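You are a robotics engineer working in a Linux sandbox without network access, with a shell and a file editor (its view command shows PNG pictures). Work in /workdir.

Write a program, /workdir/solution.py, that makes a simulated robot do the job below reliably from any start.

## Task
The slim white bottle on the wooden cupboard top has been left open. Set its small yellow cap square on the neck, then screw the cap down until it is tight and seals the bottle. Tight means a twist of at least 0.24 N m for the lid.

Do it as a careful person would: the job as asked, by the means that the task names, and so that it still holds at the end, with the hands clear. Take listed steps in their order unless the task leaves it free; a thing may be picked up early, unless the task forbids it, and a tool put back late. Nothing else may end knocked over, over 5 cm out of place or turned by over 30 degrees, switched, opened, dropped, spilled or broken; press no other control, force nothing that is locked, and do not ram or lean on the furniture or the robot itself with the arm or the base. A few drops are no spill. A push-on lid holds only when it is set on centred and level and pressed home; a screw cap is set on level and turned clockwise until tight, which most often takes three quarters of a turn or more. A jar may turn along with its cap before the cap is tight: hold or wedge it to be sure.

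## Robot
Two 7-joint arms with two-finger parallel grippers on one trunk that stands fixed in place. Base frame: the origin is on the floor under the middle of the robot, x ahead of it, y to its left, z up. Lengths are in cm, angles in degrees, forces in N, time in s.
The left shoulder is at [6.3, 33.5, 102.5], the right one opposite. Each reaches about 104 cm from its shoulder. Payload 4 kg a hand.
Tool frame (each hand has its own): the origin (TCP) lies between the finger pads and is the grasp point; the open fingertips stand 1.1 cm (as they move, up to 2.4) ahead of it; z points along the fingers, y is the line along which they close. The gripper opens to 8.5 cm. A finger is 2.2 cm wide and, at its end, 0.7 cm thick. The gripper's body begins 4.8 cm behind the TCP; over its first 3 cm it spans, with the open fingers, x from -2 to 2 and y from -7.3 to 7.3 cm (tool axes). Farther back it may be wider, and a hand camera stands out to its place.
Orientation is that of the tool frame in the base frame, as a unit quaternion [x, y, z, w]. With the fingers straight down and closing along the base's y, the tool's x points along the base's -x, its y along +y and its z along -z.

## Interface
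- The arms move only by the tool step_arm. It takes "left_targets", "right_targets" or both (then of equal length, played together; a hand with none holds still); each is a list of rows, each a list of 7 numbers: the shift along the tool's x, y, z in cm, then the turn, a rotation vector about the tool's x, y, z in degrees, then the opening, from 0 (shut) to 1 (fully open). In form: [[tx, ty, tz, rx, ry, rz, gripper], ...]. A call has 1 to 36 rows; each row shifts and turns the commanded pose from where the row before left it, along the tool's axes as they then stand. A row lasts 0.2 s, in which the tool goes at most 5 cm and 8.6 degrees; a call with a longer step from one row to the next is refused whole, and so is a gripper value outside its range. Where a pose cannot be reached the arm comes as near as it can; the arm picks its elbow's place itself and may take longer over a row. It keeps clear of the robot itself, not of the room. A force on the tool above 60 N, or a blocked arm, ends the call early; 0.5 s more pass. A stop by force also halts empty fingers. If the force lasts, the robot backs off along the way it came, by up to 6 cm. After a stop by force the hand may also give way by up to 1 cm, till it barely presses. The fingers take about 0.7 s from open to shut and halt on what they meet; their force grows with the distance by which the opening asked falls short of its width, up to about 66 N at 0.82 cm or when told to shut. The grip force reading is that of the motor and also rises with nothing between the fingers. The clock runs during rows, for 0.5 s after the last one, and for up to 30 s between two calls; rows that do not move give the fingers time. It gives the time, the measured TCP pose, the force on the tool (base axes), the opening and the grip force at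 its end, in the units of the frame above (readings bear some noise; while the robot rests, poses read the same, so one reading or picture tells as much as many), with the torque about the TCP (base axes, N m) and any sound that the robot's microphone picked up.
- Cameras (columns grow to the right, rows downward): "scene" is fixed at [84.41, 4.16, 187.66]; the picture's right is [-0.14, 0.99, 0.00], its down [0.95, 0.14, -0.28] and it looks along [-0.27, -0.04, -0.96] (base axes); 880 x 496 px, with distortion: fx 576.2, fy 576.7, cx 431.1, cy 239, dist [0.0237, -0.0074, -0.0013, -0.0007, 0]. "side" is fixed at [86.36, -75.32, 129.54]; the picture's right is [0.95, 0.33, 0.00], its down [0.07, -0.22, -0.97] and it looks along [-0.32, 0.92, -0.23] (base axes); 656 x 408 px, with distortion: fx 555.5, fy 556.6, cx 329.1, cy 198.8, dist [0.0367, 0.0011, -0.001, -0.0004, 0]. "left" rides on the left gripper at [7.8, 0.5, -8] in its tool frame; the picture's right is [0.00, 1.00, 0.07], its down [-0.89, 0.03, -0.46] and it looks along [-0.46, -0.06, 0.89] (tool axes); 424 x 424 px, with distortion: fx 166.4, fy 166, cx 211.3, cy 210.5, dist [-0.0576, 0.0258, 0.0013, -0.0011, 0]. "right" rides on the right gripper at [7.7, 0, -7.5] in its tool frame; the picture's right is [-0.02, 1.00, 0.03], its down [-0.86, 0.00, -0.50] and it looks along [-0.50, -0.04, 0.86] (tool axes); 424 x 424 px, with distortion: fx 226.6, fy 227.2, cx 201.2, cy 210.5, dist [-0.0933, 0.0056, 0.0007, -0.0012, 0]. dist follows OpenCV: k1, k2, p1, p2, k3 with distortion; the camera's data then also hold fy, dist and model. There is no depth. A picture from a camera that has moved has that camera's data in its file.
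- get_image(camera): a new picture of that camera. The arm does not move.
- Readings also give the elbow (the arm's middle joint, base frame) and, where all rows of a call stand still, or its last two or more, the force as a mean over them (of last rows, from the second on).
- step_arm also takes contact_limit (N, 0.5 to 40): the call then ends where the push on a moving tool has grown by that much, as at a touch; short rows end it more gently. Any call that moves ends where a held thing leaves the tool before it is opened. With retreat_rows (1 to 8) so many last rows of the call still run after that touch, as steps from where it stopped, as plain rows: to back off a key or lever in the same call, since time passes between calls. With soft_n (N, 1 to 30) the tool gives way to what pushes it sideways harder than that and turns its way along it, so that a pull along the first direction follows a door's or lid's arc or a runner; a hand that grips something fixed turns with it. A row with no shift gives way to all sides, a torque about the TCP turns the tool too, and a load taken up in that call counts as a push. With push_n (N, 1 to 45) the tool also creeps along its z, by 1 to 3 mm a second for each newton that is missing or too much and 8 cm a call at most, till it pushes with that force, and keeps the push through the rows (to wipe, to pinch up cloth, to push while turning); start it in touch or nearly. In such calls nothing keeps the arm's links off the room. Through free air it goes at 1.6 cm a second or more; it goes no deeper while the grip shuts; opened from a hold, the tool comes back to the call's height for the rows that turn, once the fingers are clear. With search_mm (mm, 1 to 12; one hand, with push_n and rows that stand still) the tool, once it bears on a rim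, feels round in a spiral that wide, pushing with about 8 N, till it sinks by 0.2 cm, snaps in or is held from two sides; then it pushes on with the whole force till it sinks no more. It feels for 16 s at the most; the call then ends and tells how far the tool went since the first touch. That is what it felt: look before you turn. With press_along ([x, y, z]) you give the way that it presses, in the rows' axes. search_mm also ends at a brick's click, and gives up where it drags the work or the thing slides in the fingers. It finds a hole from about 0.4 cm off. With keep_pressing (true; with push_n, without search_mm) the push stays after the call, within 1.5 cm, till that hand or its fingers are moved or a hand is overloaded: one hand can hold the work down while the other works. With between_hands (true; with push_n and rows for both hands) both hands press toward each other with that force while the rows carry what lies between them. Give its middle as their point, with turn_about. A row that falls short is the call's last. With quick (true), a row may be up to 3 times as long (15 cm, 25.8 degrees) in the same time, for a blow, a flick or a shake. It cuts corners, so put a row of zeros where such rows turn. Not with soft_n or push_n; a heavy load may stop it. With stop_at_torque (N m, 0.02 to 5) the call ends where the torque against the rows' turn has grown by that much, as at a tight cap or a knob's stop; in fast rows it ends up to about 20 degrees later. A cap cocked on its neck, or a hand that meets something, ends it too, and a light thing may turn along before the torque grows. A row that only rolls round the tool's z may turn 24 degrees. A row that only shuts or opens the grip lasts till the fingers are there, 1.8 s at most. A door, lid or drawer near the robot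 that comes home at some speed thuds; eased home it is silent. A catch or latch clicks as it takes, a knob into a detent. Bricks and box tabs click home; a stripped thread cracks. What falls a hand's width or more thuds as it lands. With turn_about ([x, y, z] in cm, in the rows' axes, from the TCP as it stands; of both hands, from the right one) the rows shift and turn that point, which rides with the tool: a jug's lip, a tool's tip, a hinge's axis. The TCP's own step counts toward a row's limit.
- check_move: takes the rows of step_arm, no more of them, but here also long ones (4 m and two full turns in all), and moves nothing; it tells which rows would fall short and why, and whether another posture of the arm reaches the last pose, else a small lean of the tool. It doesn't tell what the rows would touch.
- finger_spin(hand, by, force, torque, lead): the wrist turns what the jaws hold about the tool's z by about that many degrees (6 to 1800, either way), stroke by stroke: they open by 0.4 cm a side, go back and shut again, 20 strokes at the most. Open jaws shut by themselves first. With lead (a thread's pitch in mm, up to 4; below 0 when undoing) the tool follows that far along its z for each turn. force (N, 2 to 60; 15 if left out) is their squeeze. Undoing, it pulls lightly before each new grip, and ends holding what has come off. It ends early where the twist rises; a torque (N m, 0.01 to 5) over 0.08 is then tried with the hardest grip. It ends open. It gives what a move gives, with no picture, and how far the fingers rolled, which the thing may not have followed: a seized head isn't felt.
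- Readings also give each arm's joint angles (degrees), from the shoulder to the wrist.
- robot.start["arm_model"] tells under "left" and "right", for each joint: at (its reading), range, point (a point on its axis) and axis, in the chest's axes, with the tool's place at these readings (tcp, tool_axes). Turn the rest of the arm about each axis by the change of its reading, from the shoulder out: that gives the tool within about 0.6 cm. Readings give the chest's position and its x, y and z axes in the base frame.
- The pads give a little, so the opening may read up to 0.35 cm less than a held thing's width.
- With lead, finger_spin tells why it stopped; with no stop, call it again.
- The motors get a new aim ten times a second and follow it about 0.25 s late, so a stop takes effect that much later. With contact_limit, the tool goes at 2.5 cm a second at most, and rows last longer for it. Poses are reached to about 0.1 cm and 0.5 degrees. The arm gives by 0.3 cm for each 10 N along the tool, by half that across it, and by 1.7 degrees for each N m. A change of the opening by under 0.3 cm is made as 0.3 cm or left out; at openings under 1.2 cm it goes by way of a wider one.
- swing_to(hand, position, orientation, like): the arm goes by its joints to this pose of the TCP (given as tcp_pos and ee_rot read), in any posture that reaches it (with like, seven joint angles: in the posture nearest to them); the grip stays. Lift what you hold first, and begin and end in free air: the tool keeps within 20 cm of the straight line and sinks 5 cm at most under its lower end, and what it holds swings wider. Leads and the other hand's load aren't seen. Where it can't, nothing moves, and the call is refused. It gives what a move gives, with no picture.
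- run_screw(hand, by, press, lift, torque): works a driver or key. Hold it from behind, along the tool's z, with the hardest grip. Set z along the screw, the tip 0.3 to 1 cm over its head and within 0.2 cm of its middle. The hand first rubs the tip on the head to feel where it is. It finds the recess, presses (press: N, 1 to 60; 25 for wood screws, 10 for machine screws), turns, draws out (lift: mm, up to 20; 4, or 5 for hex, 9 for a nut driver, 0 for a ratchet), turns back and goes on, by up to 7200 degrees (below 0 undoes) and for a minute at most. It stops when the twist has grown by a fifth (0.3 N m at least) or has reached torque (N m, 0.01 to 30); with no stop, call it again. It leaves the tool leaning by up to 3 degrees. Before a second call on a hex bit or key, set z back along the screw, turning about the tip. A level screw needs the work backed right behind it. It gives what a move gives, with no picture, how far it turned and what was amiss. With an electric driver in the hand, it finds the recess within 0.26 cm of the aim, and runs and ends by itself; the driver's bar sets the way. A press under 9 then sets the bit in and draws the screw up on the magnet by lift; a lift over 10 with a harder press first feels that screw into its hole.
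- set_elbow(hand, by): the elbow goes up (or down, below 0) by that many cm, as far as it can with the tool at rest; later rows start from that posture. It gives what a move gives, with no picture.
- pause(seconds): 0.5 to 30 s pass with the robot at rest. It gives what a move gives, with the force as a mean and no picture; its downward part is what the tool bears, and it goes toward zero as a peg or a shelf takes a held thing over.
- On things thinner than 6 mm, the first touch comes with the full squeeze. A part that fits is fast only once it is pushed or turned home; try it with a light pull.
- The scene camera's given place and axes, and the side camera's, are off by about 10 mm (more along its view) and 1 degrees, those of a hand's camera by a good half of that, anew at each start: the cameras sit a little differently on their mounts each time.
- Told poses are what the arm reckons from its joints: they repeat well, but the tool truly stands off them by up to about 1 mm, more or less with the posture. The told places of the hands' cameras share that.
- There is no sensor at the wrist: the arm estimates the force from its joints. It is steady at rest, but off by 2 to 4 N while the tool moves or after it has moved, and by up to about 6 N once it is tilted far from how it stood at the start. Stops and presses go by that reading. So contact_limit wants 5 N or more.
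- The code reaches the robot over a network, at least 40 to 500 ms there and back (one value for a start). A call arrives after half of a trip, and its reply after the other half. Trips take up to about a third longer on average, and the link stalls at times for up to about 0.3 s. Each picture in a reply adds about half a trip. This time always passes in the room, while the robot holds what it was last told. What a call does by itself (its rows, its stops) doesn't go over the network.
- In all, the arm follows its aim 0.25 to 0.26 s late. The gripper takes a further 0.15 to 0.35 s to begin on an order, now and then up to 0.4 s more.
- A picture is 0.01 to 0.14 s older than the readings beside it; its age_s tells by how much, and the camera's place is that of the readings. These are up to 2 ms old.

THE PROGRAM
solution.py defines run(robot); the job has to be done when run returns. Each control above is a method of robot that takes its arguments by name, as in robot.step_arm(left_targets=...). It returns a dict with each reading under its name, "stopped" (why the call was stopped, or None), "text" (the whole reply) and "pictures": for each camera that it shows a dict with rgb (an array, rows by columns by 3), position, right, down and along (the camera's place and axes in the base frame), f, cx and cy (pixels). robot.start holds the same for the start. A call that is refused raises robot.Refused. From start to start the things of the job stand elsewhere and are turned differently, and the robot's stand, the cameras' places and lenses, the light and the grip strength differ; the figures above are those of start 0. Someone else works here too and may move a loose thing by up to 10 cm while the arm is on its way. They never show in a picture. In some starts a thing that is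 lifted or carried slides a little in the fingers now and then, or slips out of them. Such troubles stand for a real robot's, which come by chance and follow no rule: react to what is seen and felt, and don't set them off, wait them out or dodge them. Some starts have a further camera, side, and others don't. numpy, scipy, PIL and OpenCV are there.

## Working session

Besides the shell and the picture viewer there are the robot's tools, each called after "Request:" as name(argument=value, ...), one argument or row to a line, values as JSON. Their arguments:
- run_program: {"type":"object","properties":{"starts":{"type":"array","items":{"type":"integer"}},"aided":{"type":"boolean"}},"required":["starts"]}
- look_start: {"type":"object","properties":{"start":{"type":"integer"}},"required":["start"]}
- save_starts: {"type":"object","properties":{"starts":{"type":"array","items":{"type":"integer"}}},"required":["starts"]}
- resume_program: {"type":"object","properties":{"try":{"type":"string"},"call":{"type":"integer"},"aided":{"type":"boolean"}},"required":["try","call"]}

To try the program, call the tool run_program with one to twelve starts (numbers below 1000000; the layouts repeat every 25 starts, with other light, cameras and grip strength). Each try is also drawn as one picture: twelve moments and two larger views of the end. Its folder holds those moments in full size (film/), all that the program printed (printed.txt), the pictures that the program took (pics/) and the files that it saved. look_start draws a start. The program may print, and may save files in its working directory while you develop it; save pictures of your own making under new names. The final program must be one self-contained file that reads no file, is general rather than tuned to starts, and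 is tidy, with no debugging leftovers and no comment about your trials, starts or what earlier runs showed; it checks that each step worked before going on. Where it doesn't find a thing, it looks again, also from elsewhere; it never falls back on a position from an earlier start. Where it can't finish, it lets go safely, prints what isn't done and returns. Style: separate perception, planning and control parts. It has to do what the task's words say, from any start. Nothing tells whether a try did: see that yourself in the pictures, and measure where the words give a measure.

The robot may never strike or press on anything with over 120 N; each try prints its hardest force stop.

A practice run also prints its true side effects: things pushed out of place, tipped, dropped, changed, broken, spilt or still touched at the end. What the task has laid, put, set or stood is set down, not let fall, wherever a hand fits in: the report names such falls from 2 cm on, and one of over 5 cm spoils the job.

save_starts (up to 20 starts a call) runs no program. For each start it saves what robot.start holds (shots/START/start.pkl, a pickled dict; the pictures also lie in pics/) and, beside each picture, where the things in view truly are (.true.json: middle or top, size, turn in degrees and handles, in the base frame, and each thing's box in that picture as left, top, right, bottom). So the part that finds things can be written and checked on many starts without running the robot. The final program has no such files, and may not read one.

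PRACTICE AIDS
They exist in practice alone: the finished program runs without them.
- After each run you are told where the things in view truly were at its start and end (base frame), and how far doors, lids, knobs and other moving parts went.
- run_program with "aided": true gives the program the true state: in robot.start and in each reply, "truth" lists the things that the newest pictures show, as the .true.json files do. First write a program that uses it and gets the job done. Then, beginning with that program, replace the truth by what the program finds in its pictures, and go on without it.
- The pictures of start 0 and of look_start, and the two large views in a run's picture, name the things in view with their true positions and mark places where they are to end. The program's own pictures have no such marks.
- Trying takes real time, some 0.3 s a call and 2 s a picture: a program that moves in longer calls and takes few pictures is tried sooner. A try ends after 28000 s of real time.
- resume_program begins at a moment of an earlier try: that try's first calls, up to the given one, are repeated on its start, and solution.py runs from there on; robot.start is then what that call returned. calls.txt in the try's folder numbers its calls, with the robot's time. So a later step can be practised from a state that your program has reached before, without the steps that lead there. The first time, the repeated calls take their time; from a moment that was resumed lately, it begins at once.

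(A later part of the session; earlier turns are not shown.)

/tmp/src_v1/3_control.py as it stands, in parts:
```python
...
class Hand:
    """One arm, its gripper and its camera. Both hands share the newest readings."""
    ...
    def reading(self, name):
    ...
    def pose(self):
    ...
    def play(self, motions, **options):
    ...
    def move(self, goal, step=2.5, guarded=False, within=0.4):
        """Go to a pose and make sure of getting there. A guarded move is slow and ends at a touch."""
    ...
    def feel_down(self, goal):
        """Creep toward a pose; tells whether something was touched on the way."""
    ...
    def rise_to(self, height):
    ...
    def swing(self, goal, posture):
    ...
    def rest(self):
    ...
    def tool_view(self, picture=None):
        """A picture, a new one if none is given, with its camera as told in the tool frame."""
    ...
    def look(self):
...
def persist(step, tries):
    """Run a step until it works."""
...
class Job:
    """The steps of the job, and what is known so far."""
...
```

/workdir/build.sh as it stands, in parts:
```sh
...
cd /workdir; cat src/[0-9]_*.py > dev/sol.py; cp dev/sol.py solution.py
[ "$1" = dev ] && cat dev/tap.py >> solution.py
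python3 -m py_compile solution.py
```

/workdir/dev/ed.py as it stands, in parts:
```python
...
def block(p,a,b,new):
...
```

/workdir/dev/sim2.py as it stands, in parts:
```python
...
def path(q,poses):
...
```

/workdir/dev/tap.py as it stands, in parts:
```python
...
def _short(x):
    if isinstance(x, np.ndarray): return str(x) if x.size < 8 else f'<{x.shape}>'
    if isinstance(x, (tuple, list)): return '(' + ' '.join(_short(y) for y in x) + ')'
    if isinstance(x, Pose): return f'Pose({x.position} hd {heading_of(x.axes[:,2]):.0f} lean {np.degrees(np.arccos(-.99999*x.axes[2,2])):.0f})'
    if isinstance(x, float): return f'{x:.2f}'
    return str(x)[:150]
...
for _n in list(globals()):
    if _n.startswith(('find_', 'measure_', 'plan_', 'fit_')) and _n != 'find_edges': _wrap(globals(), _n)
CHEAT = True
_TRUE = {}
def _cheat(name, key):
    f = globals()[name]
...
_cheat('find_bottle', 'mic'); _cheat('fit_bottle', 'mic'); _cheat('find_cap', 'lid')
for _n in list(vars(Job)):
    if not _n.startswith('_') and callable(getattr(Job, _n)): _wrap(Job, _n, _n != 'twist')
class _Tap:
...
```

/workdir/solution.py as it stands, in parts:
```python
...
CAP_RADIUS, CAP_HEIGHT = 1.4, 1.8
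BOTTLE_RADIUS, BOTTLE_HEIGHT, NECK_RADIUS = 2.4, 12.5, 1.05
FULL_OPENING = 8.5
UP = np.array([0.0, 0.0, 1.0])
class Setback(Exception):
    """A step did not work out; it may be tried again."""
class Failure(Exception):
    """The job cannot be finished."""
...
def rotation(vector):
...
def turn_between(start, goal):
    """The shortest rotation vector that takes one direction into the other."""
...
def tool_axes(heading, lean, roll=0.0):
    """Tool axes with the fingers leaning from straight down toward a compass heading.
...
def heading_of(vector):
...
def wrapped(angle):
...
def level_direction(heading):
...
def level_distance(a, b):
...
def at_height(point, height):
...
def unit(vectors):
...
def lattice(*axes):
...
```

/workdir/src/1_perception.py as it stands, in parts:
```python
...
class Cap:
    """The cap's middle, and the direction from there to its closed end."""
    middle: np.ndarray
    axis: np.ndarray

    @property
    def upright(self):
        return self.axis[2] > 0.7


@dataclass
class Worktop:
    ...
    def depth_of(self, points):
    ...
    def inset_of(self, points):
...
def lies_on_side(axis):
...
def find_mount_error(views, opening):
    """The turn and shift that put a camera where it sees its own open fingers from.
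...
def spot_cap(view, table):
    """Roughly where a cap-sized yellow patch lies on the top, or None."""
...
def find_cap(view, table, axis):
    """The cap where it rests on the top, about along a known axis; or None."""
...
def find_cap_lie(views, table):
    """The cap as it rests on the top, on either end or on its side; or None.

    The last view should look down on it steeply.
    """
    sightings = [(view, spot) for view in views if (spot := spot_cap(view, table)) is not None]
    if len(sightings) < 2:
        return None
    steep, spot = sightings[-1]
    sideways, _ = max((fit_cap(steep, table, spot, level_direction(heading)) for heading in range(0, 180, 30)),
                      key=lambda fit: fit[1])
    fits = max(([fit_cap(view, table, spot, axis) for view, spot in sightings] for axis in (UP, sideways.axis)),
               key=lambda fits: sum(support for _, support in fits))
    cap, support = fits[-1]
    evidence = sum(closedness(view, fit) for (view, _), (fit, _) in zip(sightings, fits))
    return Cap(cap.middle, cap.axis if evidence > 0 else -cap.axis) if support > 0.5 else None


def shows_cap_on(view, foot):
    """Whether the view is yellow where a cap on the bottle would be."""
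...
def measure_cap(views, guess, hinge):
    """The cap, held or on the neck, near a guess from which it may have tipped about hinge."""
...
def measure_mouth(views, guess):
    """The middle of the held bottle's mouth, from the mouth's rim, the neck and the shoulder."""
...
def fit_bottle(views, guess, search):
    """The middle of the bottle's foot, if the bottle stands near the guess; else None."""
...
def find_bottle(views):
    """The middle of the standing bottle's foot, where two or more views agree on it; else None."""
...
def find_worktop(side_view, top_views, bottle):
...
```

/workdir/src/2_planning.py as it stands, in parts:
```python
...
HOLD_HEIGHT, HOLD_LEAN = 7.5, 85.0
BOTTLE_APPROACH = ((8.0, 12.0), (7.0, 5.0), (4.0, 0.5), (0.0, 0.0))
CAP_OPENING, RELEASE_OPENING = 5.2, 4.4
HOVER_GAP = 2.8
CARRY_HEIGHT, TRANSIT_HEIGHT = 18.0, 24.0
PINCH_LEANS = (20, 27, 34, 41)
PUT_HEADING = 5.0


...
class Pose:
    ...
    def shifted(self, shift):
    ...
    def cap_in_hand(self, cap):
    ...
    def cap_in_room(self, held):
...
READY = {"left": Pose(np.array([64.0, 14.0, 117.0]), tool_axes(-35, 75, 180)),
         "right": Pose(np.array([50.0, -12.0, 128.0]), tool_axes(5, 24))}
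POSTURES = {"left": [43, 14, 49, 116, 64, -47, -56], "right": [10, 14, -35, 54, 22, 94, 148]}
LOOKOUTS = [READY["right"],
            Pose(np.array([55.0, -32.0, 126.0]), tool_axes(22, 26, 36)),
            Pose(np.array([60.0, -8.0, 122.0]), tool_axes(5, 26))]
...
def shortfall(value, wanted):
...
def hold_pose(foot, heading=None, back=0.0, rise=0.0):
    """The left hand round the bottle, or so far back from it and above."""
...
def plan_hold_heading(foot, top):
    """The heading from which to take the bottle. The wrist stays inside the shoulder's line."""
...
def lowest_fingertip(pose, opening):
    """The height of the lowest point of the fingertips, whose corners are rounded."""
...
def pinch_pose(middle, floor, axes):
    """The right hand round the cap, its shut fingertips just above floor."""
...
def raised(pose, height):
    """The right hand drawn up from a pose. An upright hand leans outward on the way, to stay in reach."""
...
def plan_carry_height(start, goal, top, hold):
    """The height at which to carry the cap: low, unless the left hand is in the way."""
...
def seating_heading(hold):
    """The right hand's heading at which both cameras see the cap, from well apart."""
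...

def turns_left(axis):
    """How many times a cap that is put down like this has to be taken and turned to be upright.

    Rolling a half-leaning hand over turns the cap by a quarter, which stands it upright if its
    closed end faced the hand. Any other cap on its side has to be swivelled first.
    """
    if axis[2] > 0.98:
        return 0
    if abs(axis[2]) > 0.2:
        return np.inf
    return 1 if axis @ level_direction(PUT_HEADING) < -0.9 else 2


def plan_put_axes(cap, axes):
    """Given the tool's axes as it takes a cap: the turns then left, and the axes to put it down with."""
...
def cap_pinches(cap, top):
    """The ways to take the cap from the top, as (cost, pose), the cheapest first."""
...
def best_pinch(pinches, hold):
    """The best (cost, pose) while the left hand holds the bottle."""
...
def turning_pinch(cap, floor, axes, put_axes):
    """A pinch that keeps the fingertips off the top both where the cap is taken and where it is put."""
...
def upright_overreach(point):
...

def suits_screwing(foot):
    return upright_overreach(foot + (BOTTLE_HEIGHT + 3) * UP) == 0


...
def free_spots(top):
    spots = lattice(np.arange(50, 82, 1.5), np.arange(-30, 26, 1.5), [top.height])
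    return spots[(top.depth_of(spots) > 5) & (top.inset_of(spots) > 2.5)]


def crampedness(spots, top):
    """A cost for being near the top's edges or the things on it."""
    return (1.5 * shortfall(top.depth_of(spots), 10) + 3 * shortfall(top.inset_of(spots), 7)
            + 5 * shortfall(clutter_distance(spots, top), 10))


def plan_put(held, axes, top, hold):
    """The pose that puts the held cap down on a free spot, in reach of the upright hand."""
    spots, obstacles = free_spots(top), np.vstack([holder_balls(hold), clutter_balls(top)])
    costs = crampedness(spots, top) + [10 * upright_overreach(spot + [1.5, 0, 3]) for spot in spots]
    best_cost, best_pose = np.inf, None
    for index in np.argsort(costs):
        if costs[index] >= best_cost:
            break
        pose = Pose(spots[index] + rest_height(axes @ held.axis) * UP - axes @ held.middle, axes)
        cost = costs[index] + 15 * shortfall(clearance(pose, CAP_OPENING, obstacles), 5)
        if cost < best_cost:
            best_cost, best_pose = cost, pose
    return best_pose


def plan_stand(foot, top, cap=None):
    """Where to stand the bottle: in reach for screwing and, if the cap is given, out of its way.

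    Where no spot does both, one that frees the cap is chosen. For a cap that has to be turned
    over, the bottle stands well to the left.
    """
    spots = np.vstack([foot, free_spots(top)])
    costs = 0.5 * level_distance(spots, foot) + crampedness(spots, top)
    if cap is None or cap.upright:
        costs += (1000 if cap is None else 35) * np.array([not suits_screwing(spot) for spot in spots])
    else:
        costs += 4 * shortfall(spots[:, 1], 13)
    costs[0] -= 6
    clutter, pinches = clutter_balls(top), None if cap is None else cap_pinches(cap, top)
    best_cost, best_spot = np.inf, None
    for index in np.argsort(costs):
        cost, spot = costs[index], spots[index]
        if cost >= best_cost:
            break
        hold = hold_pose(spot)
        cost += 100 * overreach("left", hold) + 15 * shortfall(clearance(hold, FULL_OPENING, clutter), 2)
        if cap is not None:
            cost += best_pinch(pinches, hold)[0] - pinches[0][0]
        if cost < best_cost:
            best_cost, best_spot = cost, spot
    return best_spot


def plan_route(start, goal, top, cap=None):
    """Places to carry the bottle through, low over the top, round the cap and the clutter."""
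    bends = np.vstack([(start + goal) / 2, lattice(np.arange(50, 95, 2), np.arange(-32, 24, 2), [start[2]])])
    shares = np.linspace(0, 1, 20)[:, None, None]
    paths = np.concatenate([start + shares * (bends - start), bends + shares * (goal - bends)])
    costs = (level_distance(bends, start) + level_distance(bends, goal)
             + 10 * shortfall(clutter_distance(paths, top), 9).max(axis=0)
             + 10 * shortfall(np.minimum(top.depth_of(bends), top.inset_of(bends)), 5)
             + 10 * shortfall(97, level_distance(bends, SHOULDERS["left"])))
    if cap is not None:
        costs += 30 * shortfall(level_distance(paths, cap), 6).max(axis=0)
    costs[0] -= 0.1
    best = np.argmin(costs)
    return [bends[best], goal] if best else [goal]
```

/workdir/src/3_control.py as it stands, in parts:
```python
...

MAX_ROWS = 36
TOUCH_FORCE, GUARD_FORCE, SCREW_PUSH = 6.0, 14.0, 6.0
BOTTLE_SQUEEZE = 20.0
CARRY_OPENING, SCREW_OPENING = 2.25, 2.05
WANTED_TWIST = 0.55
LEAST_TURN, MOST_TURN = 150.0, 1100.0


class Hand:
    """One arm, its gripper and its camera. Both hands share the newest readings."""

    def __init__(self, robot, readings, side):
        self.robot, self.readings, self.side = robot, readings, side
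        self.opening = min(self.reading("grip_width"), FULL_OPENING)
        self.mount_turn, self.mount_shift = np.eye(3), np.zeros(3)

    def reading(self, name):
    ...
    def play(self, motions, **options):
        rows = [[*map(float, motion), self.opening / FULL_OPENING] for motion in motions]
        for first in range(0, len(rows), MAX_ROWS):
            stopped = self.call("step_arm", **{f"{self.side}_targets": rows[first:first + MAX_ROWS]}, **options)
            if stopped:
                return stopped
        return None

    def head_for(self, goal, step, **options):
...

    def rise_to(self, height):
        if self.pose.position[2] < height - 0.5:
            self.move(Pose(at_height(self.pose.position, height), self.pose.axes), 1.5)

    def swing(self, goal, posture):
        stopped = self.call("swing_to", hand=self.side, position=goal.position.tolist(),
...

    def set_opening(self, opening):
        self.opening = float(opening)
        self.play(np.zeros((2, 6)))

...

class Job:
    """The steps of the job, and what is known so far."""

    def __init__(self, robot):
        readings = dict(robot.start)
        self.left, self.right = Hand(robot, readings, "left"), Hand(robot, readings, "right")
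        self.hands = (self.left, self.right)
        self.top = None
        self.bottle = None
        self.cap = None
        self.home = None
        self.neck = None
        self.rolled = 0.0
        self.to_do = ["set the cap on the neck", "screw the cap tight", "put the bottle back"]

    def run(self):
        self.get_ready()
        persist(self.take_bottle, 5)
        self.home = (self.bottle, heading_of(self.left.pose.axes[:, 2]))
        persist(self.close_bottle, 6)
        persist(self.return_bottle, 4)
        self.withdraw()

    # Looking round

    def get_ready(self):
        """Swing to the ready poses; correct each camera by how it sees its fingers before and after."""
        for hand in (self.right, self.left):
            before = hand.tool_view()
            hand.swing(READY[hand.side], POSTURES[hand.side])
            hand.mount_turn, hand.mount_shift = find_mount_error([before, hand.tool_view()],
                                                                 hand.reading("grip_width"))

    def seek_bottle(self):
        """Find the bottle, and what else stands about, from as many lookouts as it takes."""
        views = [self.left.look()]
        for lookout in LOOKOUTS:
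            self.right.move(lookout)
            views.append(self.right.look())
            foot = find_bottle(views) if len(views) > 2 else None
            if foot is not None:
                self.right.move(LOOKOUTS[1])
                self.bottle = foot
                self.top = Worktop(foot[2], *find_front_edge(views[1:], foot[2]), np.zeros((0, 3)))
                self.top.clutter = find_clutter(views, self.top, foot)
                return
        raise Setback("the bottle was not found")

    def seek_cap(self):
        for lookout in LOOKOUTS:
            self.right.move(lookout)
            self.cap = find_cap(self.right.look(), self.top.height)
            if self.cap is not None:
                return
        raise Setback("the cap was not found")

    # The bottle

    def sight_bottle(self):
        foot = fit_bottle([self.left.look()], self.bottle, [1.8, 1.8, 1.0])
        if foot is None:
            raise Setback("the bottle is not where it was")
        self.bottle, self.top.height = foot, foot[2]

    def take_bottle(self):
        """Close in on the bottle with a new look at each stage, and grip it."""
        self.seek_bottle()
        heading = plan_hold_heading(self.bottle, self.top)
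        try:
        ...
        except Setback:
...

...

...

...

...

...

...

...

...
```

```bash
cd /workdir; cat > /tmp/e4.py <<'E'
import sys; sys.path.insert(0,'dev'); from ed import *
P='src/2_planning.py'
sub(P,('''    spots = lattice(np.arange(50, 82, 1.5), np.arange(-30, 26, 1.5), [top.height])
    return spots[(top.depth_of(spots) > 5) & (top.inset_of(spots) > 2.5)]''','''    spots = lattice(np.arange(50, 82), np.arange(-30, 26), [top.height])
    return spots[(top.depth_of(spots) > 4) & (top.inset_of(spots) > -2)]'''),
('''3 * shortfall(top.inset_of(spots), 7)
''','''shortfall(top.inset_of(spots), 6) ** 2
'''),('(1.5 * shortfall(top.depth_of(spots), 10) +','(0.3 * shortfall(top.depth_of(spots), 12) ** 2 +'),
('spot + [1.5, 0, 3]','spot + [3, 0, 3]'),
('''def suits_screwing(foot):
    return upright_overreach(foot + (BOTTLE_HEIGHT + 3) * UP) == 0''','''def suits_screwing(foot, slack=0.0):
    return upright_overreach(foot + (BOTTLE_HEIGHT + 3) * UP) <= slack'''),
('''        costs += (1000 if cap is None else 35) * np.array([not suits_screwing(spot) for spot in spots])
    else:
        costs += 4 * shortfall(spots[:, 1], 13)
    costs[0] -= 6
''','''        suited = np.array([suits_screwing(foot, STAND_SLACK), *map(suits_screwing, spots[1:])])
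        costs += (1000 if cap is None else 35) * ~suited
    if cap is not None:
        costs += 4 * shortfall(spots[:, 1], max(cap.middle[1] - 3, -np.inf if cap.upright else 13))
    costs[0] -= 3
'''),('PUT_HEADING = 5.0','PUT_HEADING = 5.0\nSTAND_SLACK = 0.8'))

P='src/3_control.py'
block(P,'MAX_ROWS = 36','class Hand','''MAX_ROWS = 36
TOUCH_FORCE, GUARD_FORCE, SCREW_PUSH = 6.0, 14.0, 6.0
BOTTLE_SQUEEZE, FIRM_SQUEEZE = 24.0, 42.0
PINCH_BITE, SCREW_BITE = 0.55, 0.75
SEAL_TWIST, ENOUGH_TWIST, WANTED_TWIST = 0.17, 0.32, 0.5
LEAST_TURN, MOST_TURN = 120.0, 1100.0


''')
sub(P,('''    @property
    def holds(self):''','''    @property
    def wrist_angle(self):
        return self.reading("joint angles")[6]

    @property
    def holds(self):'''),
('''            if stopped:
                raise Setback(stopped)
            miss''','''            if stopped:
                raise (Setback if guarded or "left the tool" in stopped else Failure)(stopped)
            miss'''),
('''    def rise_to(self, height):
        if self.pose.position[2] < height - 0.5:
            self.move(Pose(at_height(self.pose.position, height), self.pose.axes), 1.5)

''',''),
('''        if stopped:
            raise Setback(stopped)

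    def roll(''','''        if stopped:
            raise Failure(stopped)

    def roll('''),
('''    def set_opening(self, opening):''','''    def roll_toward(self, axes):
        """Roll as far as some axes call for, the way round that the wrist has room for."""
        here = self.pose.axes
        angle = heading_of(rotation(turn_between(axes[:, 2], here[:, 2])) @ axes[:, 0] @ here)
        angle = self.wrist_angle - (wrapped(self.wrist_angle - angle - 30) + 30)
        if abs(angle) > 60:
            _, stopped = self.roll(angle, 12)
            if stopped:
                raise Setback(stopped)

    def set_opening(self, opening):'''))
block(P,'class Job:',None,'''class Job:
    """The steps of the job, and what is known so far."""

    def __init__(self, robot):
        readings = dict(robot.start)
        self.left, self.right = Hand(robot, readings, "left"), Hand(robot, readings, "right")
        self.top = None
        self.bottle = None      # the middle of its foot
        self.home = None        # where it stood, and the heading from which it was taken
        self.loose_cap = None   # the cap while it rests on the top
        self.held_cap = None    # the cap, in the tool frame, while the right hand carries it
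        self.seated_cap = None  # the cap while it is on the neck
        self.mouth = None
        self.turned = 0.0
        self.tight = False

    def run(self):
        self.get_ready()
        persist(self.take_bottle, 5)
        self.home = (self.bottle, heading_of(self.left.pose.axes[:, 2]))
        persist(self.close_bottle, 8)
        persist(self.return_bottle, 4)
        self.withdraw()
        self.check_result()

    def left_undone(self):
        if self.seated_cap is None:
            return "the cap is not on the bottle"
        return "the closed bottle is not known to stand in its place" if self.tight else "the cap is not tight"

    # Looking round

    def get_ready(self):
        """Swing to the ready poses; correct each camera by how it sees its fingers before and after."""
        for hand in (self.right, self.left):
            before = hand.tool_view()
            hand.swing(READY[hand.side], POSTURES[hand.side])
            hand.mount_turn, hand.mount_shift = find_mount_error([before, hand.tool_view()],
                                                                 hand.reading("grip_width"))

    def seek_bottle(self):
        """Find the bottle, and what else stands about, from as many lookouts as it takes."""
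        views = [self.left.look()]
        for lookout in LOOKOUTS:
            self.right.move(lookout)
            views.append(self.right.look())
            foot = find_bottle(views) if len(views) > 2 else None
            if foot is not None:
                self.right.move(LOOKOUTS[1])
                self.bottle, self.top = foot, find_worktop(views[0], views[1:], foot)
                return
        raise Setback("the bottle was not found")

    def scan_for_cap(self):
        for lookout in LOOKOUTS:
            self.right.move(lookout)
            spot = spot_cap(self.right.look(), self.top.height)
            if spot is not None:
                self.loose_cap = Cap(spot, UP if self.loose_cap is None else self.loose_cap.axis)
                return True
        return False

    def seek_cap(self):
        """Find the cap on the top, if need be with the left hand out of the way."""
        if not self.scan_for_cap():
            self.withdraw()
            if not self.scan_for_cap():
                raise Failure("the cap is nowhere to be seen on the top")
            persist(self.take_bottle, 3)

    def examine_cap(self):
        """See how the cap lies, from three sides."""
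        above = raised(self.plan_pinch(), self.top.height + CARRY_HEIGHT)
        self.reach_over(above)
        self.right.move(above)
        views, angle = [self.right.look()], 90 if self.right.wrist_angle > 10 else -90
        for _ in range(2):
            self.right.roll(angle, 12)
            views.append(self.right.look())
        self.right.roll(-2 * angle, 12)
        cap = find_cap_lie(views, self.top.height)
        if cap is None or level_distance(cap.middle, self.loose_cap.middle) > 2.5:
            raise Setback("the cap is not where it was")
        self.loose_cap = cap

    def sight_cap(self):
        cap = find_cap(self.right.look(), self.top.height, self.loose_cap.axis)
        if cap is None or level_distance(cap.middle, self.loose_cap.middle) > 1.5:
            raise Setback("the cap is not where it was")
        self.loose_cap.middle = cap.middle

    def sight_bottle(self):
        foot = fit_bottle([self.left.look()], self.bottle, [1.8, 1.8, 1.0])
        if foot is None:
            raise Setback("the bottle is not where it was")
        self.bottle, self.top.height = foot, foot[2]

    def sight_neck(self, guess):
        """The cap at or over the neck, as the two hands' cameras see it; also returns their views."""
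        views = [self.left.look(), self.right.look()]
        return measure_cap(views, guess, self.right.pose.axes[:, 1]), views

    def check_result(self):
        views = [self.left.look(), self.right.look()]
        if not any(shows_cap_on(view, self.bottle) for view in views):
            raise Failure("the capped bottle is not seen where it was put")
        print("Done: the bottle stands closed in its place.")

    # Holding and moving the bottle

    def take_bottle(self):
        """Close in on the bottle with a new look at each stage, and grip it."""
        self.seek_bottle()
        heading = plan_hold_heading(self.bottle, self.top)
        try:
            for stage in BOTTLE_APPROACH:
                self.left.move(hold_pose(self.bottle, heading, *stage), guarded=stage != BOTTLE_APPROACH[0])
                self.sight_bottle()
            self.grip_bottle(heading)
        except Setback:
            self.withdraw()
            raise

    def squeeze_bottle(self, force):
        """Shut the fingers little by little, so that the bottle is pressed no harder than need be."""
        hand = self.left
        while hand.opening > 2 * BOTTLE_RADIUS - 1.5 and not (hand.holds and hand.reading("gripper_force") > force):
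            hand.set_opening(min(hand.opening, 2 * BOTTLE_RADIUS - 0.34) - 0.31)

    def grip_bottle(self, heading):
        self.left.move(hold_pose(self.bottle, heading), guarded=True, within=0.12)
        self.squeeze_bottle(BOTTLE_SQUEEZE)
        if not self.left.holds:
            raise Setback("the bottle is not between the fingers")

    def regrip_bottle(self):
        """Let the bottle stand by itself, so that it is upright on the top, and grip it anew."""
        self.left.set_opening(FULL_OPENING)
        self.bottle = at_height(self.left.pose.position, self.bottle[2])
        try:
            self.sight_bottle()
            self.grip_bottle(heading_of(self.left.pose.axes[:, 2]))
        except Setback:
            self.withdraw()
            persist(self.take_bottle, 3)

    def carry_bottle(self, goal, heading=None):
        """Carry the bottle upright, just above the top, and set it down."""
        hand, lift = self.left, 0.7 * UP
        try:
            hand.move(hand.pose.shifted(lift), 0.3)
            for spot in plan_route(self.bottle, goal, self.top, self.loose_cap):
                hand.move(hold_pose(spot, heading if spot is goal else None).shifted(lift), guarded=True)
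        finally:
            hand.feel_down(Pose(at_height(hand.pose.position, goal[2] + HOLD_HEIGHT - 0.15), hand.pose.axes))
        self.bottle = goal

    def make_room(self):
        """Stand the bottle where the right hand needs it next."""
        goal = plan_stand(self.bottle, self.top, self.loose_cap)
        if level_distance(goal, self.bottle) > 0.5:
            self.right.move(raised(self.right.pose, self.top.height + TRANSIT_HEIGHT + 2), 1.5)
            try:
                self.carry_bottle(at_height(goal, self.bottle[2]))
            finally:
                self.regrip_bottle()

    def return_bottle(self):
        goal, heading = self.home
        if level_distance(goal, self.bottle) > 1:
            try:
                self.carry_bottle(at_height(goal, self.bottle[2]), heading)
            except Setback:
                self.regrip_bottle()
                raise

    # Fetching the cap

    def close_bottle(self):
        try:
            if self.seated_cap is None or not shows_cap_on(self.left.look(), self.bottle):
                self.seated_cap = None
                self.fetch_cap()
                persist(self.make_room, 3)
                self.seat_cap()
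            self.screw_cap()
        finally:
            self.clear_right_hand()

    def fetch_cap(self):
        """Take the cap with its open end down; if it lies otherwise, turn it over first."""
        for _ in range(8):
            self.seek_cap()
            self.make_room()
            self.examine_cap()
            self.make_room()
            cap, axes = self.loose_cap, self.plan_pinch().axes
            put_axes = axes if cap.upright else plan_put_axes(cap, axes)[1]
            self.take_cap(axes, put_axes)
            if cap.upright:
                return
            self.put_cap_down(put_axes)
        raise Failure("the cap could not be turned open end down")

    def plan_pinch(self):
        return best_pinch(cap_pinches(self.loose_cap, self.top), self.left.pose)[1]

    def reach_over(self, goal, height=None, step=2.5):
        """Bring the right hand over a pose, passing high enough to clear what is on the way."""
        hand, height = self.right, height or self.top.height + TRANSIT_HEIGHT
        if hand.pose.position[2] < height - 0.5:
            hand.move(raised(hand.pose, height), step)
        hand.roll_toward(goal.axes)
        hand.move(raised(goal, height), step)

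    def carry_cap(self, goal):
        self.reach_over(goal, plan_carry_height(self.right.pose, goal, self.top, self.left.pose), 1.0)

    def take_cap(self, axes, put_axes):
        """Come down on the cap with a new look at each stage, feel for the top, and pinch the cap."""
        hand, top = self.right, self.top

        def pinch():
            return turning_pinch(self.loose_cap, top.height, axes, put_axes)

        hand.set_opening(CAP_OPENING)
        self.reach_over(pinch())
        for height in (12, 6):
            hand.move(raised(pinch(), top.height + height))
            self.sight_cap()
        hand.move(pinch().shifted(0.6 * UP), guarded=True)
        touched = hand.feel_down(pinch().shifted(-2.4 * UP))
        felt = lowest_fingertip(hand.pose, hand.reading("grip_width"))
        if not touched or abs(felt - top.height) > 1.2:
            raise Setback("the fingers did not come down on the top")
        self.loose_cap.middle[2] += felt - top.height
        top.height = felt
        hand.move(pinch(), 0.5)
        self.sight_cap()
        hand.move(pinch(), 0.5, within=0.1)
        width = CAP_HEIGHT if abs(self.loose_cap.axis @ axes[:, 1]) > 0.7 else 2 * CAP_RADIUS
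        self.pinch_cap(width, PINCH_BITE)
        self.held_cap, self.loose_cap = hand.pose.cap_in_hand(self.loose_cap), None

    def pinch_cap(self, width, bite):
        self.right.set_opening(width - bite)
        if not self.right.holds or abs(self.right.reading("grip_width") - width) > 0.45:
            raise Setback("the cap is not between the fingers")

    def put_cap_down(self, axes):
        hand = self.right
        goal = plan_put(self.held_cap, axes, self.top, self.left.pose)
        self.carry_cap(goal)
        hand.move(raised(goal, self.top.height + 12), 1.0)
        hand.move(goal.shifted(1.2 * UP), 1.0)
        hand.feel_down(goal.shifted(-0.6 * UP))
        self.held_cap, self.loose_cap = None, hand.pose.cap_in_room(self.held_cap)
        self.loose_cap.axis = settled(self.loose_cap.axis)
        hand.set_opening(hand.reading("grip_width") + 0.6)
        self.clear_right_hand()

    # Seating the cap and screwing it down

    def seat_cap(self):
        """Bring the cap level over the mouth, as both cameras see them, and lower it on the neck."""
        hand = self.right
        self.mouth = self.bottle + BOTTLE_HEIGHT * UP
        axes = rotation((seating_heading(self.left.pose) - heading_of(hand.pose.axes[:, 2])) * UP) @ hand.pose.axes

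        def over_mouth(gap):
            return Pose(self.mouth + (gap + CAP_HEIGHT / 2) * UP - axes @ self.held_cap.middle, axes)

        self.carry_cap(over_mouth(HOVER_GAP))
        for _ in range(4):
            hand.move(over_mouth(HOVER_GAP), 1.0)
            cap, views = self.sight_neck(hand.pose.cap_in_room(self.held_cap))
            self.held_cap = hand.pose.cap_in_hand(cap)
            self.mouth = measure_mouth(views, self.mouth)
            tilt = turn_between(cap.axis, UP)
            axes = rotation(tilt) @ hand.pose.axes
            if np.linalg.norm(tilt) < 3 and level_distance(cap.middle, self.mouth) < 0.3:
                break
        else:
            raise Setback("the cap does not come level over the mouth")
        hand.move(over_mouth(1.2), 0.5, within=0.06)
        hand.feel_down(over_mouth(-0.9))
        if hand.holds and hand.pose.position[2] > over_mouth(0.2).position[2]:
            hand.play(np.zeros((4, 6)), push_n=8, search_mm=5, press_along=(-UP @ hand.pose.axes).tolist())
        if not hand.holds or hand.pose.position[2] > over_mouth(0.2).position[2]:
            raise Setback("the cap did not go over the neck")
        self.held_cap, self.seated_cap, self.turned = None, hand.pose.cap_in_room(self.held_cap), 0.0
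        hand.set_opening(RELEASE_OPENING)

    def grip_seated_cap(self):
        """Close the upright hand on the cap, centred on it and with the wrist wound back."""
        hand = self.right

        def grip():
            middle = self.seated_cap.middle
            return pinch_pose(middle, middle[2] - CAP_HEIGHT / 2 + 0.1, tool_axes(seating_heading(self.left.pose), 0))

        hand.set_opening(RELEASE_OPENING)
        if level_distance(hand.pose.position, self.mouth) > 3:
            self.reach_over(grip())
        hand.roll_toward(grip().axes)
        hand.move(grip().shifted(0.1 * UP), 0.5)
        self.seated_cap, _ = self.sight_neck(self.seated_cap)
        hand.move(grip(), 0.5, within=0.06)
        idle = self.twist()
        self.pinch_cap(2 * CAP_RADIUS, SCREW_BITE)
        return idle

    def twist(self):
        """The clockwise twist that the bottle passes on to the left hand, but for a steady offset."""
        self.left.rest()
        return -self.left.reading("ft_torque")[2]

    def screw_cap(self):
        hand = self.right
        idle = [self.grip_seated_cap()]
        if not sits_square(self.seated_cap, self.mouth):
            self.take_cap_off("the cap sits askew on the neck")
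        while self.turned < MOST_TURN:
            if hand.wrist_angle < -140 or not hand.holds:
                idle = [self.grip_seated_cap()]
            angle, stopped = hand.roll(30, 2.5, push_n=SCREW_PUSH, stop_at_torque=0.3)
            self.turned += angle
            twist = self.twist()
            if twist - np.median(idle) < SEAL_TWIST:
                idle.append(twist)
                continue
            if self.turned < LEAST_TURN:
                self.take_cap_off("the cap binds before it is down")
            if self.tighten(np.median(idle)):
                return
        self.take_cap_off("the cap turns without getting tight")

    def tighten(self, idle):
        """Turn on in small steps with the hardest grip; tells whether the cap took enough twist."""
        hand, twists = self.right, [self.twist()]
        hand.set_opening(0)
        while twists[-1] - idle < WANTED_TWIST and len(twists) < 20 and hand.wrist_angle > -170:
            if len(twists) == 10:
                self.squeeze_bottle(FIRM_SQUEEZE)
            self.turned += hand.roll(2, 2)[0]
            twists.append(self.twist())
        hand.set_opening(RELEASE_OPENING)
        twist = max(twists[-3:]) - max(idle, self.twist())
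        self.tight = twist >= ENOUGH_TWIST
        if self.tight:
            print(f"The cap is tight: {twist:.2f} N m after {self.turned:.0f} degrees.")
        return self.tight

    def take_cap_off(self, reason):
        """Undo a cap that did not go on properly and lift it off, so that it can be set on anew."""
        hand = self.right
        hand.roll(-min(self.turned + 15, 165 - hand.wrist_angle), 4)
        self.held_cap, self.seated_cap = hand.pose.cap_in_hand(self.seated_cap), None
        hand.move(raised(hand.pose, hand.pose.position[2] + 2), 0.2, guarded=True)
        raise Setback(reason)

    # Letting go

    def clear_right_hand(self):
        """Put down what the right hand carries, and bring it back to its ready pose."""
        hand = self.right
        if self.held_cap is not None and hand.holds:
            axis = hand.pose.cap_in_room(self.held_cap).axis
            self.put_cap_down(rotation(turn_between(axis, settled(axis))) @ hand.pose.axes)
            return
        self.held_cap = None
        hand.set_opening(CAP_OPENING)
        self.reach_over(READY["right"], step=1.5)

    def withdraw(self):
        """Let go of the bottle and back the left hand away from it."""
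        hand = self.left
        hand.set_opening(FULL_OPENING)
        height = hand.pose.position[2] - self.top.height - HOLD_HEIGHT
        start, backward = hand.pose, -level_direction(heading_of(hand.pose.axes[:, 2]))
        for back, rise in BOTTLE_APPROACH[-2::-1]:
            if rise > height - 2:
                hand.move(start.shifted((back if height < 2 else 0) * backward + max(rise - height, 0) * UP), 1.0)
        hand.move(READY["left"])

    def let_go(self):
        for step in (self.clear_right_hand, self.withdraw) if self.top else ():
            try:
                step()
            except (Failure, Setback) as trouble:
                print(f"A hand could not be cleared: {trouble}")


def run(robot):
    job = Job(robot)
    try:
        job.run()
    except (Failure, Setback) as trouble:
        print(f"Not done: {job.left_undone()} ({trouble}).")
        job.let_go()
''')
sub('src/2_planning.py',('level_distance(paths, cap)','level_distance(paths, cap.middle)'),
('''def turns_left(axis):''','''def sits_square(cap, mouth):
    """Whether the cap is level and has sunk over the neck."""
    return cap.axis[2] > np.cos(np.radians(9)) and cap.middle[2] - mouth[2] < CAP_HEIGHT / 2 + 0.3


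def settled(axis):
    """The axis of a cap once it has been let go on the top."""
    return unit(axis * ([1, 1, 0] if lies_on_side(axis) else UP))


def turns_left(axis):'''))
sub('src/1_perception.py',('''    """The cap as it rests on the top, on either end or on its side; or None.

    The last view should look down on it steeply.
    """
''','''    """The cap as it rests on the top, on either end or on its side; or None."""
'''),('''    steep, spot = sightings[-1]
''','''    sightings.sort(key=lambda sighting: unit(sighting[0].position - sighting[1])[2])
    steep, spot = sightings[-1]
'''))
block('dev/tap.py','CHEAT = True','for _n in list(vars(Job))','_TRUE = {}\n')
sub('dev/tap.py',("('find_', 'measure_', 'plan_', 'fit_')) and _n != 'find_edges'","('find_', 'measure_', 'plan_', 'fit_', 'spot_', 'shows_cap', 'closedness')) and _n not in ('find_edges', 'fit_cap', 'plan_put_axes', 'find_worktop', 'find_clutter')"),
("    if isinstance(x, float)","    if isinstance(x, Cap): return f'Cap({x.middle} {x.axis})'\n    if isinstance(x, float)"),
("_n != 'twist')","_n not in ('twist', 'plan_pinch'))"))
E
python3 /tmp/e4.py; ./build.sh dev; cd dev;  python3 t7.py | tr -s ' ' | cut -d'|' -f1; grep -c 'since the first touch' ../runs/01[345]*/log.txt | cut -d: -f2 | tr '\n' ' '; grep -n press_along -r /tmp/src_v1 ../runs/*/solution.py | head -3
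```

```text
1 0 1 1 0 0 0 0 0 0 0 0 0 0 0 0 0 0 0 0 0 Traceback (most recent call last):
  File "/workdir/dev/t7.py", line 9, in <module>
    line=f'{k} b{foot[:2].round()} c{c[:2].round()} s{s[:2].round(1)} r{len(plan_route(foot,s,top,c))} {hl(p)} gap {clearance(p,5.2,holder_balls(h)):.1f} {"" if s2 is s else s2[:2]} d/i {top.depth_of(s2):.0f} {top.inset_of(s2):.0f} H{plan_carry_height(p,goal,top,hold_pose(s2))-top.height:.0f}'
                                                                            ~~~~~~~~~~^^^^^^^^^^^^^^
  File "/workdir/dev/sol.py", line 861, in plan_route
    costs += 30 * shortfall(level_distance(paths, cap.middle), 6).max(axis=0)
                                                  ^^^^^^^^^^
AttributeError: 'numpy.ndarray' object has no attribute 'middle'
```

```bash
cd /workdir/dev; sed -i 's/plan_route(foot,s,top,c)/plan_route(foot,s,top,cap)/' t7.py; python3 t7.py | tr -s ' ' | cut -d'|' -f1
```

```text
0 b[87. -4.] c[ 76. -13.] s[61. -4.] r1 1/20 gap 3.3 d/i 9 25 H18 
1 b[59. 3.] c[72. -2.] s[63. 9.] r1 10/20 gap 3.4 [63. -8.] d/i 10 14 H18 
21 b[73. 7.] c[82. 5.] s[70. 15.] r1 12/34 gap 3.3 [62. -5.] d/i 5 2 H24 
2 b[67. 5.] c[74. -7.] s[58. 2.] r1 5/20 gap 4.6 d/i 10 23 H18 
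4 b[71. -2.] c[70. -9.] s[59. -1.] r1 5/20 gap 3.3 d/i 6 26 H18 
5 b[ 84. -19.] c[ 77. -18.] s[63. -7.] r2 -2/20 gap 3.8 d/i 9 25 H18 
6 b[ 90. -16.] c[ 74. -14.] s[62. -5.] r2 0/20 gap 3.0 d/i 10 23 H18 
7 b[ 86. -21.] c[ 73. -23.] s[ 65. -12.] r1 -6/20 gap 3.3 d/i 13 26 H18 
8 b[ 76. -18.] c[ 66. -19.] s[61. -6.] r1 -1/20 gap 3.6 d/i 13 25 H18 
10 b[78. 10.] c[71. -2.] s[76. 11.] r1 11/20 gap 3.7 [62. -5.] d/i 11 18 H18 
11 b[ 88. -19.] c[ 71. -21.] s[63. -9.] r1 -3/20 gap 3.4 d/i 8 26 H18 
12 b[73. -4.] c[ 75. -19.] s[64. -9.] r1 -3/20 gap 3.2 d/i 10 25 H18 
13 b[93. 4.] c[68. -0.] s[55. 6.] r2 12/20 gap 3.2 d/i 7 29 H18 
14 b[68. -1.] c[70. -8.] s[58. 0.] r1 6/20 gap 3.7 d/i 8 31 H18 
15 b[85. 4.] c[75. 5.] s[54. 6.] r2 13/27 gap 3.0 d/i 6 23 H18 
16 b[78. 10.] c[76. 2.] s[55. 6.] r1 12/27 gap 3.4 d/i 5 27 H18 
17 b[81. 9.] c[64. -5.] s[55. 5.] r1 11/20 gap 3.0 d/i 8 28 H18 
18 b[54. 6.] c[ 78. -11.] s[61. -3.] r1 2/20 gap 3.2 d/i 11 25 H18 
20 b[60. 5.] c[69. 5.] s[59. 14.] r1 15/20 gap 3.4 [58. 1.] d/i 10 20 H18 
22 b[68. 3.] c[67. -7.] s[57. 3.] r1 8/20 gap 3.6 d/i 9 31 H18 
9 b[ 84. -12.] c[ 72. -15.] s[62. -6.] r1 0/20 gap 3.4 d/i 13 24 H18 
3 b[ 57. -16.] c[ 75. -10.] s[60. -2.] r1 3/20 gap 3.1 d/i 10 28 H18 
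19 b[63. 9.] c[74. 7.] s[62. 15.] r1 15/27 gap 3.5 [ 64. -11.] d/i 10 6 H24 
```

Request:
run_program(
  starts=[0,10,18,11,21],
  aided=true,
)

```text
start 0: the program ran to its end; ended at 385 s after 241 calls; force stops 0; side effects: none; picture: runs/018_start0/film.png
truly, at the start (base frame, cm): micellar water bottle middle [87.6, -4.3, 97.8], turned -103.0 degrees; teaspoon middle [65.6, -31.9, 91.8], turned 155.0 degrees; mug middle [65.2, -46.9, 95.9], turned -147.0 degrees; lid middle [75.5, -13.3, 92.0], turned 133.0 degrees
truly, at the end (base frame, cm): micellar water bottle middle [88.1, -4.8, 97.8], turned -108.0 degrees; scent diffuser mist key middle [82.5, 28.4, 94.8], slid to -0.0 (shut 0.0, open 0.2); lid middle [88.1, -4.8, 103.9], turned -105.0 degrees; scent diffuser lid middle [90.7, 31.5, 103.9], turned to -0.0 degrees (shut 0.0, open 80.0); lid middle [95.9, 4.4, 98.6], turned -135.0 degrees; scent diffuser middle [88.9, 31.4, 96.3], turned -89.0 degrees; lid middle [97.3, 10.2, 98.6], turned -130.0 degrees; oil dropper bottle middle [95.9, 4.4, 95.1], turned -135.0 degrees; oil dropper bottle middle [97.3, 10.2, 95.1], turned -130.0 degrees; teaspoon middle [65.6, -31.9, 91.8], turned 155.0 degrees
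truly, parts that move: scent diffuser mist key slides from 0 (shut) to 2 (open) mm: -0 at the start, -0 to -0 on the way, -0 at the end; scent diffuser lid turns from 0 (shut) to 80 (open) degrees: -0 at the start, -0 to -0 on the way, -0 at the end
Trying again: the cap binds before it is down
The cap is tight: 0.69 N m after 290 degrees.
Done: the bottle stands closed in its place.

start 10: the program ran to its end; ended at 1017 s after 586 calls; force stops 0; side effects: none; picture: runs/018_start10/film.png
truly, at the start (base frame, cm): micellar water bottle middle [77.8, 10.6, 97.4], turned -45.0 degrees; teaspoon middle [56.9, -28.3, 91.4], turned -162.0 degrees
truly, at the end (base frame, cm): micellar water bottle middle [64.2, 13.0, 97.4], turned -54.0 degrees; lid middle [87.2, 19.2, 98.2], turned -139.0 degrees; lid middle [88.1, 12.5, 98.2], turned -117.0 degrees; oil dropper bottle middle [87.2, 19.2, 94.7], turned -139.0 degrees; oil dropper bottle middle [88.1, 12.5, 94.7], turned -117.0 degrees; scent diffuser mist key middle [84.3, 33.0, 94.4], slid to -0.0 (shut 0.0, open 0.2); scent diffuser lid middle [92.6, 35.5, 103.5], turned to -0.0 degrees (shut 0.0, open 80.0); teaspoon middle [56.9, -28.3, 91.4], turned -162.0 degrees; scent diffuser middle [90.9, 35.6, 95.9], turned -94.0 degrees
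truly, parts that move: scent diffuser mist key slides from 0 (shut) to 2 (open) mm: -0 at the start, -0 to -0 on the way, -0 at the end; scent diffuser lid turns from 0 (shut) to 80 (open) degrees: -0 at the start, -0 to -0 on the way, -0 at the end; kettle lid turns from 0 (shut) to 82 (open) degrees: -0 at the start, -0 to -0 on the way, -0 at the end
Trying again: stopped in row 12 (right hand): the held thing left the tool; the commanded pose is now the measured one
Trying again: the cap is not seen where it should be
Trying again: stopped in row 4 (right hand): the held thing left the tool; the commanded pose is now the measured one
Trying again: the cap is not where it was
Trying again: stopped in row 17 (right hand): the held thing left the tool; the commanded pose is now the measured one
Trying again: stopped in row 16 (right hand): the held thing left the tool; the commanded pose is now the measured one
Trying again: stopped in row 8 (right hand): the held thing left the tool; the commanded pose is now the measured one
Trying again: stopped in row 15 (right hand): the held thing left the tool; the commanded pose is now the measured one
Not done: the cap is not on the bottle (stopped in row 5 (right hand): the held thing left the tool; the commanded pose is now the measured one).

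start 18: the program ran to its end; ended at 468 s after 274 calls; force stops 0; side effects: none; picture: runs/018_start18/film.png
truly, at the start (base frame, cm): micellar water bottle middle [54.3, 6.0, 97.6], turned 16.0 degrees; teaspoon middle [65.7, -29.8, 91.7], turned 176.0 degrees; air conditioner control warmer key middle [14.4, 53.0, 128.0], slid to -0.0 (shut 0.0, open 0.2); mug middle [63.5, -39.7, 95.7], turned -102.0 degrees
truly, at the end (base frame, cm): micellar water bottle middle [54.3, 6.0, 97.6], turned 19.0 degrees; lid middle [54.3, 6.0, 103.7], turned -174.0 degrees; lid middle [89.6, 9.2, 98.4], turned -87.0 degrees; lid middle [90.0, 14.8, 98.4], turned -80.0 degrees; scent diffuser mist key middle [81.8, 28.6, 94.7], slid to -0.0 (shut 0.0, open 0.2); scent diffuser lid middle [90.1, 31.3, 103.8], turned to -0.0 degrees (shut 0.0, open 80.0); oil dropper bottle middle [89.6, 9.2, 95.0], turned -87.0 degrees; oil dropper bottle middle [90.0, 14.8, 95.0], turned -80.0 degrees; scent diffuser middle [88.3, 31.4, 96.2], turned -92.0 degrees; teaspoon middle [65.7, -29.8, 91.7], turned 176.0 degrees; mug middle [63.5, -39.7, 95.7], turned -102.0 degrees
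truly, parts that move: air conditioner control warmer key slides from 0 (shut) to 2 (open) mm: -0 at the start, -0 to -0 on the way, -0 at the end; scent diffuser mist key slides from 0 (shut) to 2 (open) mm: -0 at the start, -0 to -0 on the way, -0 at the end; scent diffuser lid turns from 0 (shut) to 80 (open) degrees: -0 at the start, -0 to -0 on the way, -0 at the end
Trying again: the cap binds before it is down
The cap is tight: 0.43 N m after 392 degrees.
Done: the bottle stands closed in its place.

start 11: the program ran to its end; ended at 296 s after 160 calls; force stops 0; side effects: none; picture: runs/018_start11/film.png
truly, at the start (base frame, cm): micellar water bottle middle [87.5, -18.7, 97.5], turned 22.0 degrees; air conditioner control warmer key middle [20.3, 46.7, 127.9], slid to -0.0 (shut 0.0, open 0.2); air conditioner control cooler key middle [16.7, 46.8, 127.9], slid to -0.0 (shut 0.0, open 0.2)
truly, at the end (base frame, cm): micellar water bottle middle [87.6, -18.6, 97.5], turned 4.0 degrees; scent diffuser mist key middle [87.3, 21.1, 94.6], slid to -0.0 (shut 0.0, open 0.2); scent diffuser lid middle [95.6, 23.6, 103.7], turned to -0.0 degrees (shut 0.0, open 80.0); lid middle [96.1, 6.4, 98.3], turned -64.0 degrees; lid middle [94.8, 0.7, 98.3], turned -48.0 degrees; scent diffuser middle [93.9, 23.7, 96.1], turned -93.0 degrees; oil dropper bottle middle [96.1, 6.4, 94.9], turned -64.0 degrees; oil dropper bottle middle [94.8, 0.7, 94.9], turned -48.0 degrees; lid middle [87.6, -18.6, 103.6], turned 158.0 degrees
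truly, parts that move: air conditioner control warmer key slides from 0 (shut) to 2 (open) mm: -0 at the start, -0 to -0 on the way, -0 at the end; air conditioner control cooler key slides from 0 (shut) to 2 (open) mm: -0 at the start, -0 to -0 on the way, -0 at the end; scent diffuser mist key slides from 0 (shut) to 2 (open) mm: -0 at the start, -0 to -0 on the way, -0 at the end; scent diffuser lid turns from 0 (shut) to 80 (open) degrees: -0 at the start, -0 to -0 on the way, -0 at the end
The cap is tight: 0.49 N m after 299 degrees.
Done: the bottle stands closed in its place.

start 21: the program ran to its end; ended at 239 s after 149 calls; force stops 0; side effects: none; picture: runs/018_start21/film.png
truly, at the start (base frame, cm): micellar water bottle middle [72.4, 7.3, 97.4], turned 63.0 degrees; mug middle [65.5, -21.2, 95.5], turned -140.0 degrees
truly, at the end (base frame, cm): micellar water bottle middle [72.4, 7.3, 97.4], turned 65.0 degrees; lid middle [72.4, 7.3, 103.5], turned -155.0 degrees; teaspoon middle [72.7, -12.7, 91.4], turned 175.0 degrees; lid middle [93.0, 29.5, 98.2], turned -45.0 degrees; mug middle [65.5, -21.2, 95.5], turned -140.0 degrees; oil dropper bottle middle [93.0, 29.5, 94.7], turned -45.0 degrees; lid middle [94.0, 35.4, 98.2], turned -104.0 degrees; oil dropper bottle middle [94.0, 35.4, 94.7], turned -104.0 degrees
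truly, parts that move: kettle lid turns from 0 (shut) to 82 (open) degrees: -0 at the start, -0 to -0 on the way, -0 at the end; scent diffuser mist key slides from 0 (shut) to 2 (open) mm: -0 at the start, -0 to -0 on the way, -0 at the end
The cap is tight: 0.50 N m after 274 degrees.
Done: the bottle stands closed in its place.
```

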